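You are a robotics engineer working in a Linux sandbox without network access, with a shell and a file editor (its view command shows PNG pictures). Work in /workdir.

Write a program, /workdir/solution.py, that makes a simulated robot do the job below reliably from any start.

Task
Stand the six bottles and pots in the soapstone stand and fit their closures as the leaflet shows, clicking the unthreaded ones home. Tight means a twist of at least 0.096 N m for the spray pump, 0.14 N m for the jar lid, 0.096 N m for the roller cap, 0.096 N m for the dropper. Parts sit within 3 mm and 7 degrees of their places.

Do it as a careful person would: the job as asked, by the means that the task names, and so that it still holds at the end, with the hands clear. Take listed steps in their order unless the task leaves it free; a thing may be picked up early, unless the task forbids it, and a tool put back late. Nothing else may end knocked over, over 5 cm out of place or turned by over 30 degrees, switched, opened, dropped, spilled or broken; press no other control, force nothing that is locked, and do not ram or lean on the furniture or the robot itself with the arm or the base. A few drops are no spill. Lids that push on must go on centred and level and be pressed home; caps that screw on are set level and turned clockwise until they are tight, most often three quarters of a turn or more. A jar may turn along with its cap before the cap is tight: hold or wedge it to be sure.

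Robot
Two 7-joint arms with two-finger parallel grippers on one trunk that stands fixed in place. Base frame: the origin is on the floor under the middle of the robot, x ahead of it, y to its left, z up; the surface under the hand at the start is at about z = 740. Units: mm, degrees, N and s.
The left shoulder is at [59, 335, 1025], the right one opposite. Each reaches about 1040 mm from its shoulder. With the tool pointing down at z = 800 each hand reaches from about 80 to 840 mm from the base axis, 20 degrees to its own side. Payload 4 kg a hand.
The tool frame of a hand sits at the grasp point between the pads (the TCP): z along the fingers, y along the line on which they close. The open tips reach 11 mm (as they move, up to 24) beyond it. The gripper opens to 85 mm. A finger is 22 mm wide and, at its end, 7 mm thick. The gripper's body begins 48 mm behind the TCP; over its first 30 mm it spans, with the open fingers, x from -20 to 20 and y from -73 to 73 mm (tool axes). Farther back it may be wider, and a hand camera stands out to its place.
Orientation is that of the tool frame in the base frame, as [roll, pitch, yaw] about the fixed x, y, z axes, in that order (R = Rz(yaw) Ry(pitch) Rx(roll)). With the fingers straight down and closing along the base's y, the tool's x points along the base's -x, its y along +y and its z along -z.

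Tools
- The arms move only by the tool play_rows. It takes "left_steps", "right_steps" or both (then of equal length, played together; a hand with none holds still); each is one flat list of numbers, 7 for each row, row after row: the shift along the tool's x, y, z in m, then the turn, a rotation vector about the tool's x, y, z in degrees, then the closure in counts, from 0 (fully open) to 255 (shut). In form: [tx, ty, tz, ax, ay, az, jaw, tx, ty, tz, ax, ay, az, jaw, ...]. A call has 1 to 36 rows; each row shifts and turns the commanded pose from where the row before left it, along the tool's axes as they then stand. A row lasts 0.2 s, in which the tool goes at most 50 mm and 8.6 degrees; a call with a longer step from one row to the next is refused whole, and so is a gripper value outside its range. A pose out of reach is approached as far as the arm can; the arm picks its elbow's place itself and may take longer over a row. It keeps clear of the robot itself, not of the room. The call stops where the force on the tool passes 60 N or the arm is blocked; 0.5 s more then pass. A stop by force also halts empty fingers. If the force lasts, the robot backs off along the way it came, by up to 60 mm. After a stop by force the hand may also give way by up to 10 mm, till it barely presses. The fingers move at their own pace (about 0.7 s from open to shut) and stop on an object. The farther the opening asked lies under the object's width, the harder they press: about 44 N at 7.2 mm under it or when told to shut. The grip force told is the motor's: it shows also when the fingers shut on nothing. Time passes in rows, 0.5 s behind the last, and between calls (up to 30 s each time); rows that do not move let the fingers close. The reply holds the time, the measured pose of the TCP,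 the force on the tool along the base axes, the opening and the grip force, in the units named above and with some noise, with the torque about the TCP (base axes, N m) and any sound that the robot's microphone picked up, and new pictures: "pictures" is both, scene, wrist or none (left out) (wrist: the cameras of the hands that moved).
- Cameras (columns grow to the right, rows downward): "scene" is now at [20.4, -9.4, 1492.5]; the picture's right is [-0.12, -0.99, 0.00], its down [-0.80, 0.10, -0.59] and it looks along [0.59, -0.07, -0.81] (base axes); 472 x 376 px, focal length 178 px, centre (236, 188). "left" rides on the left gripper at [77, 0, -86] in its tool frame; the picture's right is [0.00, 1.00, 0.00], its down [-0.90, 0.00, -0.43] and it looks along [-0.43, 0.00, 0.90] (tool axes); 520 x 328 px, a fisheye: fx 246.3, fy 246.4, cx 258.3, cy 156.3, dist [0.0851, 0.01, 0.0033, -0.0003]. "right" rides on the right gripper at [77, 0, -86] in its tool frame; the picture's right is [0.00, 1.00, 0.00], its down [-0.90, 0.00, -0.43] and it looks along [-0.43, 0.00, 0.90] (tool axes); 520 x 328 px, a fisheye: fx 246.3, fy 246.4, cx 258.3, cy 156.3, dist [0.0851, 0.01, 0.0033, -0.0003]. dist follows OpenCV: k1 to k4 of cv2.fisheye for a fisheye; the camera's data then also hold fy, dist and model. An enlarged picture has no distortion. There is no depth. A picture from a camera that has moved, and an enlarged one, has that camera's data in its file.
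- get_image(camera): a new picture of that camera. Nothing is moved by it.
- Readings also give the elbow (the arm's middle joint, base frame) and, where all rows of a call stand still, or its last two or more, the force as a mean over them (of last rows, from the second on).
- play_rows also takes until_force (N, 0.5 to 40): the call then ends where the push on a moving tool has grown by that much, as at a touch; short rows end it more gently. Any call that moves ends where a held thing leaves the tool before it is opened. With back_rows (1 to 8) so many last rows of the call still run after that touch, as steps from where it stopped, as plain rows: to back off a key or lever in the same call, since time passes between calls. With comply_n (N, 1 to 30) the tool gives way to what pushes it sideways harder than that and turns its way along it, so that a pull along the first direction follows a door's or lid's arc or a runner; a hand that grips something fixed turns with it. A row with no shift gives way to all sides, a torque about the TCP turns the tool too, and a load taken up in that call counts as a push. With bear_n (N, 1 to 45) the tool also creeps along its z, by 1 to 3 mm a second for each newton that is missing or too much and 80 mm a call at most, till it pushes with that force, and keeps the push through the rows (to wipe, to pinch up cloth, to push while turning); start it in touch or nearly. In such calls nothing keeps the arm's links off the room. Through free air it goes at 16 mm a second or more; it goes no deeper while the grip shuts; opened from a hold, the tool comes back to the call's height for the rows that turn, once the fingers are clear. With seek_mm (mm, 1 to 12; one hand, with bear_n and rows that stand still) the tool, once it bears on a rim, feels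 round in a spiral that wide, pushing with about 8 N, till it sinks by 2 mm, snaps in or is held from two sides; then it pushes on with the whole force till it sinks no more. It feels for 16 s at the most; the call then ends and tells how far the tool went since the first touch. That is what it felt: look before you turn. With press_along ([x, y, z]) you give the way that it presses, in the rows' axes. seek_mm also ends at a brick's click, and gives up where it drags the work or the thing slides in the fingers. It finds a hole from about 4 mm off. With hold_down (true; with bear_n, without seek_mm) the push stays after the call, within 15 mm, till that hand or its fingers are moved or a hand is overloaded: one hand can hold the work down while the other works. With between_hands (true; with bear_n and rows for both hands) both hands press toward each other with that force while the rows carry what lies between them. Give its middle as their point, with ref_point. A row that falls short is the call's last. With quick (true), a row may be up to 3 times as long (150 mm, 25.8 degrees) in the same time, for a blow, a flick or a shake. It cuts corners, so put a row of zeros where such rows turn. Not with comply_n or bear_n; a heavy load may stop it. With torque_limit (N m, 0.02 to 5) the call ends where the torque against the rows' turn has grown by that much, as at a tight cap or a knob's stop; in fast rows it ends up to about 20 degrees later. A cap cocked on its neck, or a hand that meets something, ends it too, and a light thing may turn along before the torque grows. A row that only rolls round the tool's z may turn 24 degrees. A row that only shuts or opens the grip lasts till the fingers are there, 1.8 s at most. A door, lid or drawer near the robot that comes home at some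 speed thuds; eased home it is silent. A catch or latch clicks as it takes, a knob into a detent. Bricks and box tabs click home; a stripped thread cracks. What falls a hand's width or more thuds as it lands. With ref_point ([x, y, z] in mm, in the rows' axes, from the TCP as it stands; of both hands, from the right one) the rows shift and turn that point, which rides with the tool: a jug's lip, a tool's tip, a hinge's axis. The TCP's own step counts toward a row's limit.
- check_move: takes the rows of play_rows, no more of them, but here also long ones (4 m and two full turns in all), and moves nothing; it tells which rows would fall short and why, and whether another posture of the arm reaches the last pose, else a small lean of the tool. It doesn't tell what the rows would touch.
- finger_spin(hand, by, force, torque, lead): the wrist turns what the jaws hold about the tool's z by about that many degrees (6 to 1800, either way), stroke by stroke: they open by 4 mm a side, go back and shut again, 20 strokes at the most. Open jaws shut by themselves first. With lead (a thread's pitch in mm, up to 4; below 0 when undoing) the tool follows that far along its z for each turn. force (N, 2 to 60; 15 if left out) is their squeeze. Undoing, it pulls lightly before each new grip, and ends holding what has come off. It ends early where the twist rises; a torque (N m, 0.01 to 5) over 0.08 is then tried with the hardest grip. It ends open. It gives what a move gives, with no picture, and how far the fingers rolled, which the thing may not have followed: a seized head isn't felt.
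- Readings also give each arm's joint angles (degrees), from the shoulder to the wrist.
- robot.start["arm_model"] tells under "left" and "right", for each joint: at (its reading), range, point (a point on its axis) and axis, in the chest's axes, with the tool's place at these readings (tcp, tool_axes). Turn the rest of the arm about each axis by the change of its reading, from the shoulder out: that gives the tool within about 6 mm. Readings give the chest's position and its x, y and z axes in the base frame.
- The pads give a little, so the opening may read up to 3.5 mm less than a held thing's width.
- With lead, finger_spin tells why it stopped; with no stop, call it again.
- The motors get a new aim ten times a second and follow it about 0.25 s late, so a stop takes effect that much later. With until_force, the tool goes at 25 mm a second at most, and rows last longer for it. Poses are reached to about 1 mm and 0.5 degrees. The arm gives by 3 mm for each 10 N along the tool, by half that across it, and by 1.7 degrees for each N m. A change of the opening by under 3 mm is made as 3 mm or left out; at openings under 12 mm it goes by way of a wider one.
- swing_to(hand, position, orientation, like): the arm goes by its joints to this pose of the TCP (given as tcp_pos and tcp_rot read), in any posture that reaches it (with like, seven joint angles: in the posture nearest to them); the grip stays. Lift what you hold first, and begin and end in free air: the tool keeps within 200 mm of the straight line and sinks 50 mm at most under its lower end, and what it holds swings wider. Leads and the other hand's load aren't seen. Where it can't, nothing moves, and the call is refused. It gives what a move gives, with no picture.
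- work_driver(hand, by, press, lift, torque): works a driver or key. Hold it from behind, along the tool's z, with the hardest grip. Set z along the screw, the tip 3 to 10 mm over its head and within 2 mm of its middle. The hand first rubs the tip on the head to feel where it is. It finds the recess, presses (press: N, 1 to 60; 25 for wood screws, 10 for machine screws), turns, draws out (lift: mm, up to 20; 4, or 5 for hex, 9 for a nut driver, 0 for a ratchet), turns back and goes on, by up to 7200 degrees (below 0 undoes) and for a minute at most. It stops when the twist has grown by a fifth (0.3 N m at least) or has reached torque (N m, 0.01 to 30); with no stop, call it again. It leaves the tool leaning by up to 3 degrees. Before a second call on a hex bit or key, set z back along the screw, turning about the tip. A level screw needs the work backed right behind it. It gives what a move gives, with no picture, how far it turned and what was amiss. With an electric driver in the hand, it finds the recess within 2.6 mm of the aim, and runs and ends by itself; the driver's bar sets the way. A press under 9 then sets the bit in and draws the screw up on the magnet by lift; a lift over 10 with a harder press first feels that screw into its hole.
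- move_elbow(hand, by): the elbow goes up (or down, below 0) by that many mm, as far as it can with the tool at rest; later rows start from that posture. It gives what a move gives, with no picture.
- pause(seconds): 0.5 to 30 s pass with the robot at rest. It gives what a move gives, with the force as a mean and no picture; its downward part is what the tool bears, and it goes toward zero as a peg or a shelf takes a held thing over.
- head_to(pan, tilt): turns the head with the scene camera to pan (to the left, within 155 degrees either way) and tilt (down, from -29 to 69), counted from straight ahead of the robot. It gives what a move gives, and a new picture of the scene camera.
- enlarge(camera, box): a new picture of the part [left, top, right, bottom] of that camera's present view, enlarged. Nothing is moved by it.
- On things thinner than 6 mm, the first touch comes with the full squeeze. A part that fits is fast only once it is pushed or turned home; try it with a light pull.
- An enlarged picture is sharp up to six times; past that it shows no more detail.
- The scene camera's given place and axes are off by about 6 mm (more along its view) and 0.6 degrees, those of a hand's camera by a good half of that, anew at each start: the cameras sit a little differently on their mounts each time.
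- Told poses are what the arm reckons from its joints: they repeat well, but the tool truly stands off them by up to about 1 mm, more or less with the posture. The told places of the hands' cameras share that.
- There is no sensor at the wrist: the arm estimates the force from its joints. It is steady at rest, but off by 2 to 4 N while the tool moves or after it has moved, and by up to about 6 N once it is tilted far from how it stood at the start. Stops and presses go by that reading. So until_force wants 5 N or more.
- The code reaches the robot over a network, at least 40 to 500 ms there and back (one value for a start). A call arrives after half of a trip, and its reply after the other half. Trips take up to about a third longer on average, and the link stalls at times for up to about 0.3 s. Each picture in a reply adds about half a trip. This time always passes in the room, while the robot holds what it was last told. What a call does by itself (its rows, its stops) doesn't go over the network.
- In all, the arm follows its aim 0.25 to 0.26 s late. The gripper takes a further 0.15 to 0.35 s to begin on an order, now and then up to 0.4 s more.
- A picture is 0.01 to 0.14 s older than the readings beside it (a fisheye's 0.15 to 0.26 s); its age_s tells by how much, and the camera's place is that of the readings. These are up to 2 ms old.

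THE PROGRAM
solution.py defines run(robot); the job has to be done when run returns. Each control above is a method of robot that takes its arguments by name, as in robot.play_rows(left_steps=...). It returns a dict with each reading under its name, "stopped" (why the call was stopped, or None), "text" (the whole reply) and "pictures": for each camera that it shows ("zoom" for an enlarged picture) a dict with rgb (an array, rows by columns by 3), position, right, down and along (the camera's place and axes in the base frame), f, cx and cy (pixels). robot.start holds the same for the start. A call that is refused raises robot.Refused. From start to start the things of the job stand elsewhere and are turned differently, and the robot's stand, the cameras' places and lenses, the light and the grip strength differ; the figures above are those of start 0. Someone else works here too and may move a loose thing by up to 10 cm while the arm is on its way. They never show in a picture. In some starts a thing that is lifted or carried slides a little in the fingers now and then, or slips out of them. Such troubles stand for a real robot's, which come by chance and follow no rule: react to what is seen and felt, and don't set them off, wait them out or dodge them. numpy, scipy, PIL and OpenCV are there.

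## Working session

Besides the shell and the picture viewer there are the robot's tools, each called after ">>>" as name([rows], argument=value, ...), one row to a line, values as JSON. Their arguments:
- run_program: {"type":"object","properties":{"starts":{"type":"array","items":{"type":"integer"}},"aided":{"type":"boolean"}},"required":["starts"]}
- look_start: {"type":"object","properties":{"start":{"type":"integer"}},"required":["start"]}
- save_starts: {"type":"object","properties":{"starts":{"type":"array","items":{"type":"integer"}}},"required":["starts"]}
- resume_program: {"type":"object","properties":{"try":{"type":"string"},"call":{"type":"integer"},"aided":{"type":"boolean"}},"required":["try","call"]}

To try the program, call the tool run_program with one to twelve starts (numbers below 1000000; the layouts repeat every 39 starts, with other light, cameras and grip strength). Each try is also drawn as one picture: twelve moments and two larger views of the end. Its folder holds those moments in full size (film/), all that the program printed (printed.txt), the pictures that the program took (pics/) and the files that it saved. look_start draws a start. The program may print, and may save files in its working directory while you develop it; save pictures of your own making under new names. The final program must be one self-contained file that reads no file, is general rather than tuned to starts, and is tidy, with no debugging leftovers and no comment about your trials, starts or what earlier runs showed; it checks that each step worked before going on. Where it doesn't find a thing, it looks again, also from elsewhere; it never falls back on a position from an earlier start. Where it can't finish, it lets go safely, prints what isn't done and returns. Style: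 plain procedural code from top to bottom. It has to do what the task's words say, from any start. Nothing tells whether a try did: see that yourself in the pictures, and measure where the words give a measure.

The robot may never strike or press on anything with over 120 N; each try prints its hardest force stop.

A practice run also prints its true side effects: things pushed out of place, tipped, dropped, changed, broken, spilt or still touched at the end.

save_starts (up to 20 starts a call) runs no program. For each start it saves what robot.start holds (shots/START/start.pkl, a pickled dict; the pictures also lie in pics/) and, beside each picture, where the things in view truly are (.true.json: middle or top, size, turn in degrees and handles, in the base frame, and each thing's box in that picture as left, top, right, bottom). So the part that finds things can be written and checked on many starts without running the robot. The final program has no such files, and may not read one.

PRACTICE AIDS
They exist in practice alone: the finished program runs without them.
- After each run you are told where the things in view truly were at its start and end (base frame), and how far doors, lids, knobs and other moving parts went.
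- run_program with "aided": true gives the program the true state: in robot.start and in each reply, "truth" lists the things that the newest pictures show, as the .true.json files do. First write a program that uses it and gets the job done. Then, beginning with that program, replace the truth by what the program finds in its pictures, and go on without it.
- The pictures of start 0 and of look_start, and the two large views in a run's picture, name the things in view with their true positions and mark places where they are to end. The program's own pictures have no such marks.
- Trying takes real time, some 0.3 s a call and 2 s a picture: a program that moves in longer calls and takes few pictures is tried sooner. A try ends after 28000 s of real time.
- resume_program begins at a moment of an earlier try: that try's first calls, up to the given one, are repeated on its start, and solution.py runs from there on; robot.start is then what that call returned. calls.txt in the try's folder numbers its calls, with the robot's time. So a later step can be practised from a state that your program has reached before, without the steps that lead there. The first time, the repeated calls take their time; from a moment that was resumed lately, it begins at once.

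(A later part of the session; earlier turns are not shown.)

View /tmp/a.png

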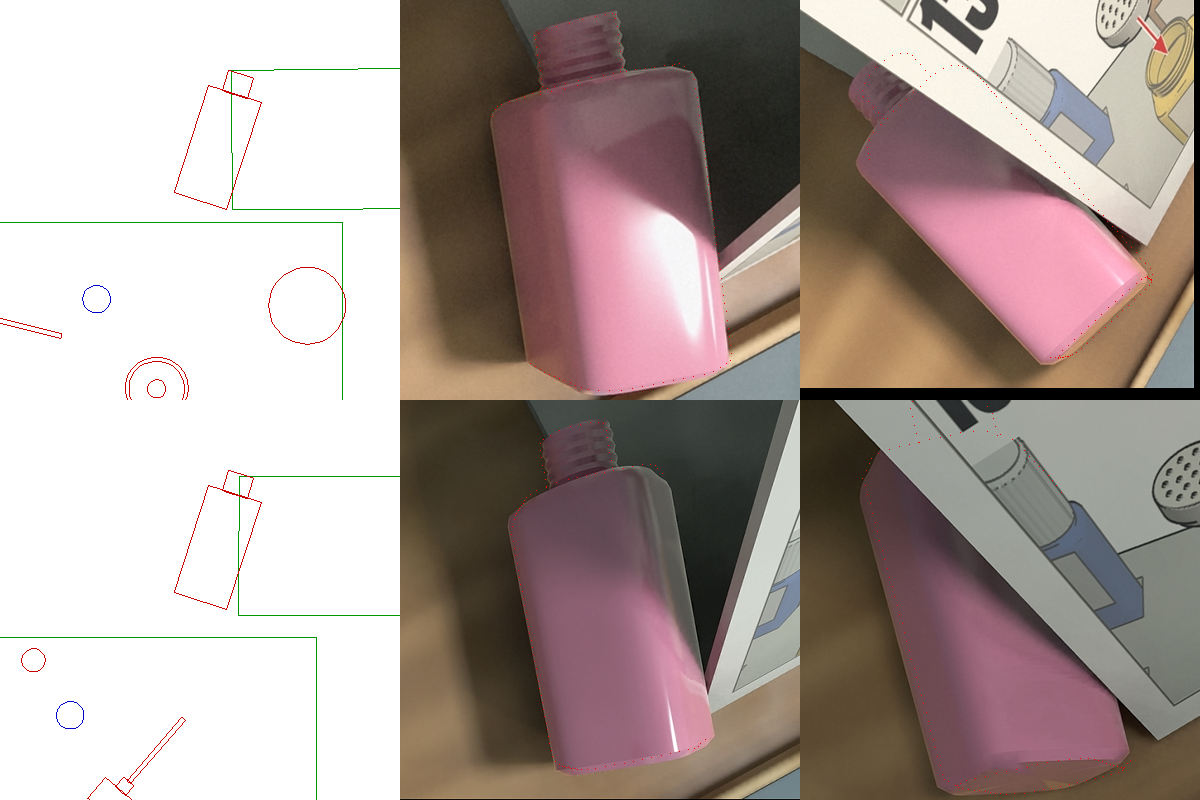

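```bash
cd /workdir; wc -l src/*.py dbg.py x5.py; ls; cat mk.sh; cat res.sh; cat ed.py
```

```text
   170 src/a_kin.py
   244 src/b_shapes.py
   277 src/c_motion.py
    97 src/d_camera.py
    91 src/e_room.py
   160 src/f_edges.py
   347 src/g_find.py
   136 src/g_look.py
   239 src/h_track.py
   322 src/i_plan.py
   184 src/j_hands.py
   350 src/k_job.py
    57 dbg.py
    41 x5.py
  2715 total
__pycache__
dbg.py
dev.py
e70.py
e71.py
e72.py
e73.py
e80.py
e81.py
e82.py
e83.py
e84.py
e85.py
e86.py
e87.py
e88.py
e89.py
e90.py
e91.py
e92.py
ed.py
fake.py
found
hard.pkl
lib.py
lib0.py
mk.sh
mos.py
old
par.sh
part.sh
pics
res.sh
runs
sh.sh
shapefit.py
shots
solution.py
src
start0
sum.sh
t1.py
t10.py
t100.py
t101.py
t102.py
t103.py
t11.py
t12.py
t13.py
t14.py
t15.py
t16.py
t17.py
t18.py
t19.py
t2.py
t20.py
t21.py
t22.py
t23.py
t24.py
t25.py
t26.py
t27.py
t28.py
t29.py
t3.py
t30.py
t31.py
t4.py
t40.py
t41.py
t42.py
t43.py
t44.py
t45.py
t46.py
t47.py
t48.py
t5.py
t50.py
t51.py
t52.py
t53.py
t54.py
t55.py
t56.py
t6.py
t60.py
t61.py
t62.py
t63.py
t64.py
t65.py
t66.py
t67.py
t68.py
t69.py
t7.py
t70.py
t71.py
t8.py
t80.py
t81.py
t82.py
t83.py
t84.py
t85.py
t86.py
t87.py
t88.py
t89.py
t9.py
t90.py
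t91.py
t92.py
t93.py
t94.py
t95.py
t96.py
t97.py
t98.py
t99.py
tab.py
x1.py
x10.py
x2.py
x3.py
x4.py
x5.py
x6.py
x7.py
x8.py
x9.py
xlib.py
#!/bin/sh
cd /workdir && cat src/[a-x]_*.py dbg.py "$@" > solution.py && python3 -m py_compile solution.py
#!/bin/bash
# res.sh RUN LABEL xfile : build solution.py with the checkpoint state embedded
cd /workdir && python3 - "$1" "$2" <<'PY'
import pickle,sys,base64
C=[c for c in pickle.load(open(f'runs/{sys.argv[1]}/checks.pkl','rb')) if c[1]==sys.argv[2] or str(c[0])==sys.argv[2]][0]
open('/tmp/blob.py','w').write(f'\nBLOB = {base64.b64encode(pickle.dumps(C[2]))!r}\n');print('n',C[0],C[1])
PY
./mk.sh /tmp/blob.py $3
def sub(f,a,b):
    f='/workdir/src/'+f if not f.startswith('/') else f
    s=open(f).read();assert s.count(a)==1,(f,a[:60],s.count(a));open(f,'w').write(s.replace(a,b))
def func(f,name,new):
    import re
    f='/workdir/src/'+f;s=open(f).read()
    m=re.search(r'^def '+name+r'\(.*?(?=^\n\n\S|\Z)',s,re.S|re.M);assert m,(f,name)
    open(f,'w').write(s[:m.start()]+new.strip('\n')+'\n'+s[m.end():])
```

```bash
cd /workdir; cat src/k_job.py
```

```text
def home(name):
    """Where a part belongs."""
    if name in POCKETS:
        return POSES["stand"] @ frame(np.eye(3), [*POCKETS[name], -STAND["depth"]])
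    return POSES[SEATS[name][0]] @ frame(np.eye(3), UP * SEATS[name][1])


def base_of(name):
    return name if name in POCKETS else base_of(SEATS[name][0])


def entry(name):
    """How high over its place a part is clear of what it goes into or over."""
    if name in POCKETS:
        return STAND["depth"]
    tops = [placed(POSES[part], UP * PARTS[part]["height"])[2] for part in DONE if base_of(part) == base_of(name)]
    return max(tops) - home(name)[2, 3]


def misfit(name):
    """How far a part is beside its place and over it, and how much it leans."""
    offset = bounds(name, POSES[name])[0] - bounds(name, home(name))[0]
    return np.linalg.norm(offset[:2]), offset[2], angle_between(POSES[name][:3, 2], UP)


def is_on_seat(name):
    """Whether a part sits squarely in its pocket or on its neck, home or not."""
    if name not in POSES:
        return False
    aside, above, tilt = misfit(name)
    facing = name not in LABELLED or POSES[name][:3, 1] @ home(name)[:3, 1] > 0.9
    return aside < 3.5 and -4 < above < (3 if name in POCKETS else 10) and tilt < 8 and facing


def plan_fitting(name):
    """The move that takes a part straight to its place, or None."""
    if name not in SLEEVED and angle_between(POSES[name][:3, 2], UP) > 20:
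        return None
    goals = home(name)[None] if name in LABELLED else spun(home(name), 4 if name in POCKETS else 24)
    return plan_move(name, goals, 65 if name in POINTED else 95 if name in SLEEVED else 32, entry(name) + 20)


def plan_detour(name):
    """A move that leaves a part where it can be taken on from: to its place, or else to be stood up; or None."""
    here = POSES[name]
    for lying in (False, True):
        for plan in parkings(name, lying):
            POSES[name] = shifted(plan["rest"], -0.7 * UP)
            onward = next(parkings(name, False), None) if lying and name not in SLEEVED else plan_fitting(name)
            POSES[name] = here
            if onward:
                return plan
    return None


def make_room(name):
    """Put a loose neighbour that is in the way somewhere else, or else push the part itself; False if neither can be done."""
    skin, ease = placed(POSES[name], PARTS[name]["skin"]), grip_ease(name, POSES[name])
    gaps = {part: prism_distance(skin, np.array(part_prisms(part, POSES[part]))).min()
            for part in GRIPS if part in POSES and part not in DONE and part != name}
    for part in sorted(gaps, key=gaps.get):
        if gaps[part] < 70 and grip_ease(name, POSES[name], [part]) > 2 * ease + 0.3:
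            locate(part)
            plan = next(itertools.chain(parkings(part, False), parkings(part, True)), None)
            if plan:
                note("plan", name, "moves " + part)
                park(part, plan)
                locate(part)
                return True
    plan = plan_nudge(name)
    if plan:
        note("plan", name, f"nudge {plan['hand'][0]} {plan['push'].round()} lean {lean_of(plan['start']):.0f}")
        nudge(name, plan)
        check_table(plan["start"][:3, 3])
    return plan is not None


def fetch(name):
    """Get a part into a hand and over its place, putting it down on the way to grip it anew if need be."""
    for _ in range(6):
        locate(name)
        plan = plan_fitting(name)
        detour = None if plan else plan_detour(name)
        note("plan", name, plan and describe(plan), detour and describe(detour))
        if plan:
            take(name, plan, entry(name) + 20)
            return plan["hand"]
        if detour:
            park(name, detour)
        elif not make_room(name):
            break
    raise Setback(f"there is no way to grip the {name}")


def look_at_seat(hand, name):
    """From over its place, see how a part sits in the hand and where its place is."""
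    if name in POCKETS:
        host, loose = "stand", (2, 2, 0.2, 0.02, 0.02, 0.3)
        view = check_hold(hand, corners(shifted(home(name), UP * STAND["depth"]), (60, 60)))
    else:
        host, loose = SEATS[name][0], (1, 1, 0.2, 0.2, 0.2, 0.5)
        view = check_hold(hand, ball(*bounds(host, POSES[host])))
    seen = fit(host, POSES[host], [view], (3, 2, 1.2), loose)
    note("seat", name, support(host, seen, [view]), seen[:3, 3] - POSES[host][:3, 3], turn_between(POSES[host], seen))
    POSES[host] = seen


def aim(hand, height):
    """The tool pose that has the part in the hand some height over its place, turned as little as can be."""
    name, held = HELD[hand]
    now, goal = tool(hand) @ held, home(name)
    if PARTS[name]["square"]:
        goal = max(spun(goal, 4), key=lambda option: option[:3, 0] @ now[:3, 0])
    else:
        goal = goal @ frame(turn(UP * turn_between(goal, now)[2]), [0, 0, 0])
    return shifted(goal @ inverse(held), UP * height)


def height_left(hand):
    name, held = HELD[hand]
    return float((tool(hand) @ held)[2, 3] - home(name)[2, 3])


def log_state(tag, hand):
    off = (tool(hand) @ HELD[hand][1])[:3, 3] - home(HELD[hand][0])[:3, 3] if hand in HELD else tool(hand)[:3, 3]
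    note(tag, off, np.array(NOW[hand + "_wrist_force"]), width(hand), LINK["clicked"])


def lower(hand, name):
    """Let the part in the hand down into its pocket or onto its neck until it bears; a plug feels round for its hole.

    A threaded closure that is on its neck at all is left there, since it might take the bottle along if lifted."""
    enough = 4.5 if name in POINTED else 5.5 if name in POCKETS else 8.5
    threaded = name in SEATS and SEATS[name][2] > 0
    for force in (7, 11, 15):
        look_at_seat(hand, name)
        if height_left(hand) > entry(name) + 3 or force > 7:
            feel(hand, aim(hand, min(entry(name) + 5, height_left(hand))), 14, 5)
        if height_left(hand) > 32 and feel(hand, aim(hand, 24), force, 3) < 1.5:
            look_at_seat(hand, name)
        feel(hand, aim(hand, -5), force, 1.5)
        log_state("down", hand)
        if enough < height_left(hand) < (22 if threaded else 10 if name in POINTED else 0):
            seek = {} if threaded else {"seek_mm": 5}
            play(hand, [np.zeros(6)] * 2, bear_n=force + 2, press_along=(-tool(hand)[2, :3]).tolist(), **seek)
            note("  seek", extra_text())
            log_state("sought", hand)
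        if height_left(hand) < (12 if threaded and force == 15 else enough):
            return
        glide(hand, shifted(tool(hand), UP * 7), 5)
    raise Setback(f"the {name} does not go in")


def press(hand, depth, more=0.0):
    """Push straight down, harder step by step until it clicks or has sunk by some depth, and ease off again.

    The arm gives sideways under the load; the rows make up for that as it grows and wanes. A slanted hand pushes
    only lightly. Where the hardest push is not enough, the hand is sent down by some more."""
    start, at_ease, axes = tool(hand), force_on(hand), tool(hand)[:3, :3]
    forces, last, made_up = [9, 15, 22, 30, 38, 45, 45] if lean_of(start) < 35 else [9, 15], 9, np.zeros(3)
    while forces:
        force = forces.pop(0)
        if force == 22 and JAWS[hand] > 0:
            set_jaws(hand, 0)
        aside = ((start - tool(hand))[:3, 3] + 0.15 * (force_on(hand) - at_ease)) * [1, 1, 0]
        aside += (made_up + aside) * (force - last) / max(last, 15)
        play(hand, [[*aside @ axes / 3, 0, 0, 0]] * 3, bear_n=force, press_along=(-axes[2]).tolist())
        note("  press", force, tool(hand)[:3, 3] - start[:3, 3], force_on(hand), LINK["clicked"])
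        if more and force == last == 45 and not LINK["clicked"]:
            play(hand, [[*-axes[2] * more / 2, 0, 0, 0]] * 2 + [np.zeros(6)] * 2)
        sunk = start[2, 3] - tool(hand)[2, 3]
        if sunk > depth + 6:
            play(hand, [[*axes[2] * (sunk + 0.3 * force) / 6, 0, 0, 0]] * 6)
            raise Setback(f"the {hand} hand has slid off what it pressed")
        if force >= last and (not forces or LINK["clicked"] or sunk > depth):
            forces = [eased for eased in (31, 21, 12, 5) if eased < force - 3]
        last, made_up = force, made_up + aside


def follow_stack(bottle, views):
    """Note how a bottle has shifted in its pocket, with all that is on it."""
    shift = (fit(bottle, POSES[bottle], views, (3, 2, 1.2), (1.5, 1.5, 0.1, 0.1, 0.1, 1)) - POSES[bottle])[:3, 3] * [1, 1, 0]
    note("  stack", shift)
    for part in DONE:
        if base_of(part) == bottle:
            POSES[part] = shifted(POSES[part], shift)


def look_seated(name):
    """See how a part sits at its place; it is forgotten if it isn't there."""
    centre, radius = bounds(name, shifted(home(name), 3 * UP))
    views = close_views(nearer_hand(centre), centre, radius + 10, 3, [name, "stand"])
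    if name in SEATS:
        follow_stack(base_of(name), views)
    square = level(frame(POSES[name][:3, :3], home(name)[:3, 3]))
    mouth = frame(np.eye(3), square[:3, 3] + UP * entry(name))
    cocked = [shifted(mouth @ frame(turn(turn(UP * side)[:, 0] * tilt), [0, 0, 0]) @ inverse(mouth) @ square, UP * tilt / 3.5)
              for side in range(0, 360, 45) for tilt in (14, 28)]
    best = (-1.0, None)
    for guesses_of_pose in ([POSES[name], square, shifted(square, 5 * UP), shifted(square, 10 * UP)], cocked):
        if best[0] < 2 * plausible(name):
            poses = [fit(name, pose, views, (4, 3, 2, 1.2), (3, 3, 4, 3, 3, 3)) for pose in guesses_of_pose]
            best = max([best] + [(merit(name, pose, views) - 0.003 * angle_between(pose[:3, 2], UP), pose) for pose in poses],
                       key=lambda pair: pair[0])
    score, POSES[name] = best
    note("seated", name, score, misfit(name), turn_between(home(name), POSES[name])[2] if name in POCKETS else "")
    if score < 0.8 * plausible(name):
        forget(name)
        raise Setback(f"the {name} is not in its place")
    if name in LABELLED:
        POSES[name] = turned_to_label(name, POSES[name], views)


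def set_in(name):
    """Bring a part to its place and leave it there, pressed home if it goes without turning."""
    hand = fetch(name)
    LINK["clicked"] = False
    lower(hand, name)
    checkpoint("down " + name)
    if name in SEATS and not SEATS[name][2]:
        press(hand, max(height_left(hand), 0) + 3.5)
        log_state("pressed", hand)
    let_go(hand)
    look_seated(name)


def plan_upright(name, height, opening, widest):
    """Hand, pose and posture for the fingers to stand on a part's axis, and how far they can turn clockwise from there."""
    point = np.array([*bounds(name, POSES[name])[0][:2], height])
    yaws, options = np.arange(360, 0, -10), []
    for hand, lean in itertools.product(HANDS, (0, 2, 4, 6, 9)):
        tilt = turn(lean * unit(np.cross(UP, ARMS[hand]["point"][1] - point)))
        poses = np.array([backed(frame(tilt @ hand_down(yaw), point), tip_reach(opening)) for yaw in yaws])
        prisms = obstacles(skip=[part for part in [*DONE, name] if base_of(part) == base_of(name)])
        gaps = np.min([nearest(backed(poses, back), hand_points(opening + 12), prisms, 14).min(axis=1)
                       for back in (-7, 20, BACK)], axis=0)
        joints, cost = best_postures(hand, poses, angles(hand), obstacles(hand))
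        for k, steps in itertools.product(np.nonzero(np.isfinite(cost))[0], range(min(2, widest // 10), widest // 10 + 1)):
            gap = np.take(gaps, range(k, k + steps + 1 + (steps > 0)), mode="wrap").min()
            if gap > 3 and joints[k, 6] + 10 * steps < ARMS[hand]["range"][6, 1] - 35:
                options.append((cost[k] + 1.2 * lean - gap / 3 + 25 / (steps + 1), hand, poses[k], joints[k], 10 * steps))
    for _, hand, pose, near, stroke in sorted(options, key=lambda option: option[0])[:60]:
        stops = way_in(hand, pose, near, [backed(pose, BACK)])
        if stops and free_way(hand, (tool(hand), angles(hand)), stops[0], hand_clusters(opening + 12), obstacles(hand)):
            note("upright", name, hand, lean_of(pose), stroke, stops[0][1].round())
            return hand, pose, stops[0][1], stroke
    raise Setback(f"no hand gets over the {name}")


def push_home(name):
    """Press a part home with the shut fingers on its top; a pointed one is gripped instead every other time."""
    PUSHED.append(name)
    low, high = GRIPS[name][0]
    size = 2 * PARTS[name]["radius"] if name in POINTED and PUSHED.count(name) % 2 else 0
    level = max(low + 1, high - 10) if size else PARTS[name]["height"]
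    hand, pose, posture, _ = plan_upright(name, POSES[name][2, 3] + level, size, 0)
    engage(hand)
    set_jaws(hand, size and size + 12)
    travel(hand, backed(pose, BACK), posture)
    if size:
        reach_round(hand, name, pose)
        squeeze(hand, size)
    if size or feel(hand, backed(pose, -8), 6, 2) > 1.5:
        press(hand, 6, 2.5 * (PUSHED.count(name) > 1))
    set_jaws(hand, size and size + 12)
    glide(hand, backed(pose, BACK), 15)


def screw(name):
    """Turn a closure that sits on its neck until it is tight; if it jams while still high, undo it."""
    size, pitch = 2 * PARTS[name]["radius"], 4 if PARTS[name]["radius"] > 20 else 3
    low, high = GRIPS[name][0]
    start = POSES[name][2, 3]
    hand, pose, posture, stroke = plan_upright(name, start + max(low + 4.5, high - 16), size, 120)
    engage(hand)
    set_jaws(hand, size + 12)
    travel(hand, backed(pose, BACK), posture)
    reach_round(hand, name, pose)
    turned = stops = 0
    while stops < 2 and turned < 1500:
        reply = call("finger_spin", hand=hand, by=stroke, lead=pitch, force=15, torque=1.8 * SEATS[name][2])
        turned += reply["fingers rolled"]
        stops = stops + 1 if reply["stopped"] else 0
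        note("  spin", reply["fingers rolled"], reply["strokes"], (inverse(pose) @ tool(hand))[:3, 3], (reply["stopped"] or "")[:140])
        sunk = np.clip(turned / 360 * pitch, 0, max(start - home(name)[2, 3], 0))
        back = shifted(pose, -UP * sunk)
        play(hand, rows_between(tool(hand), back, 10, 8))
    note("screwed", name, turned, stops)
    if stops:
        squeeze(hand, size)
        play(hand, [[0, 0, 0, 0, 0, -2]] * 2)
        set_jaws(hand, size + 12)
    glide(hand, backed(tool(hand), BACK), 15)
    if not stops:
        raise Setback(f"the {name} does not get tight")


def install(name):
    """Bring a part home from wherever it is, and see that it is."""
    LINK["clicked"] = False
    if is_on_seat(name):
        look_seated(name)
    if not is_on_seat(name):
        set_in(name)
        if not is_on_seat(name):
            raise Setback(f"the {name} does not sit right")
    if name in SEATS and (SEATS[name][2] or not LINK["clicked"]):
        (screw if SEATS[name][2] else push_home)(name)
        look_seated(name)
    if not is_on_seat(name) or misfit(name)[1] > 2.8 and not LINK["clicked"]:
        raise Setback(f"the {name} is not home")
    POSES[name] = level(frame(POSES[name][:3, :3], [*bounds(name, POSES[name])[0][:2], home(name)[2, 3]]))
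    DONE.append(name)


def is_due(name):
    """Whether a part is still to be fitted, with all that goes under it in place."""
    stack = [part for part in [*POCKETS, *SEATS] if base_of(part) == base_of(name)]
    return name not in DONE and all(part in DONE for part in stack[:stack.index(name)])


def attempt(step, *arguments):
    """Try a step; after a setback, free the hands. True if it worked."""
    try:
        step(*arguments)
        return True
    except Setback as setback:
        print(f"Setback: {setback}.")
    try:
        recover()
    except Setback as setback:
        print(f"Setback: {setback}.")
    return False


def run(robot):
    begin(robot)
    if any(attempt(look_over, pan) for pan in (0, -12, 12)):
        for name in [*POCKETS, *SEATS] * 2:
            for _ in range(5):
                if is_due(name) and not attempt(install, name):
                    attempt(check_stand)
                    if name in POSES and not is_on_seat(name):
                        attempt(check_table, POSES[name][:3, 3])
    for hand in HANDS:
        attempt(rest, hand)
    undone = [name for name in [*POCKETS, *SEATS] if name not in DONE]
    print(f"Not done: {', '.join(undone)}." if undone else "All parts are in place.")
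```

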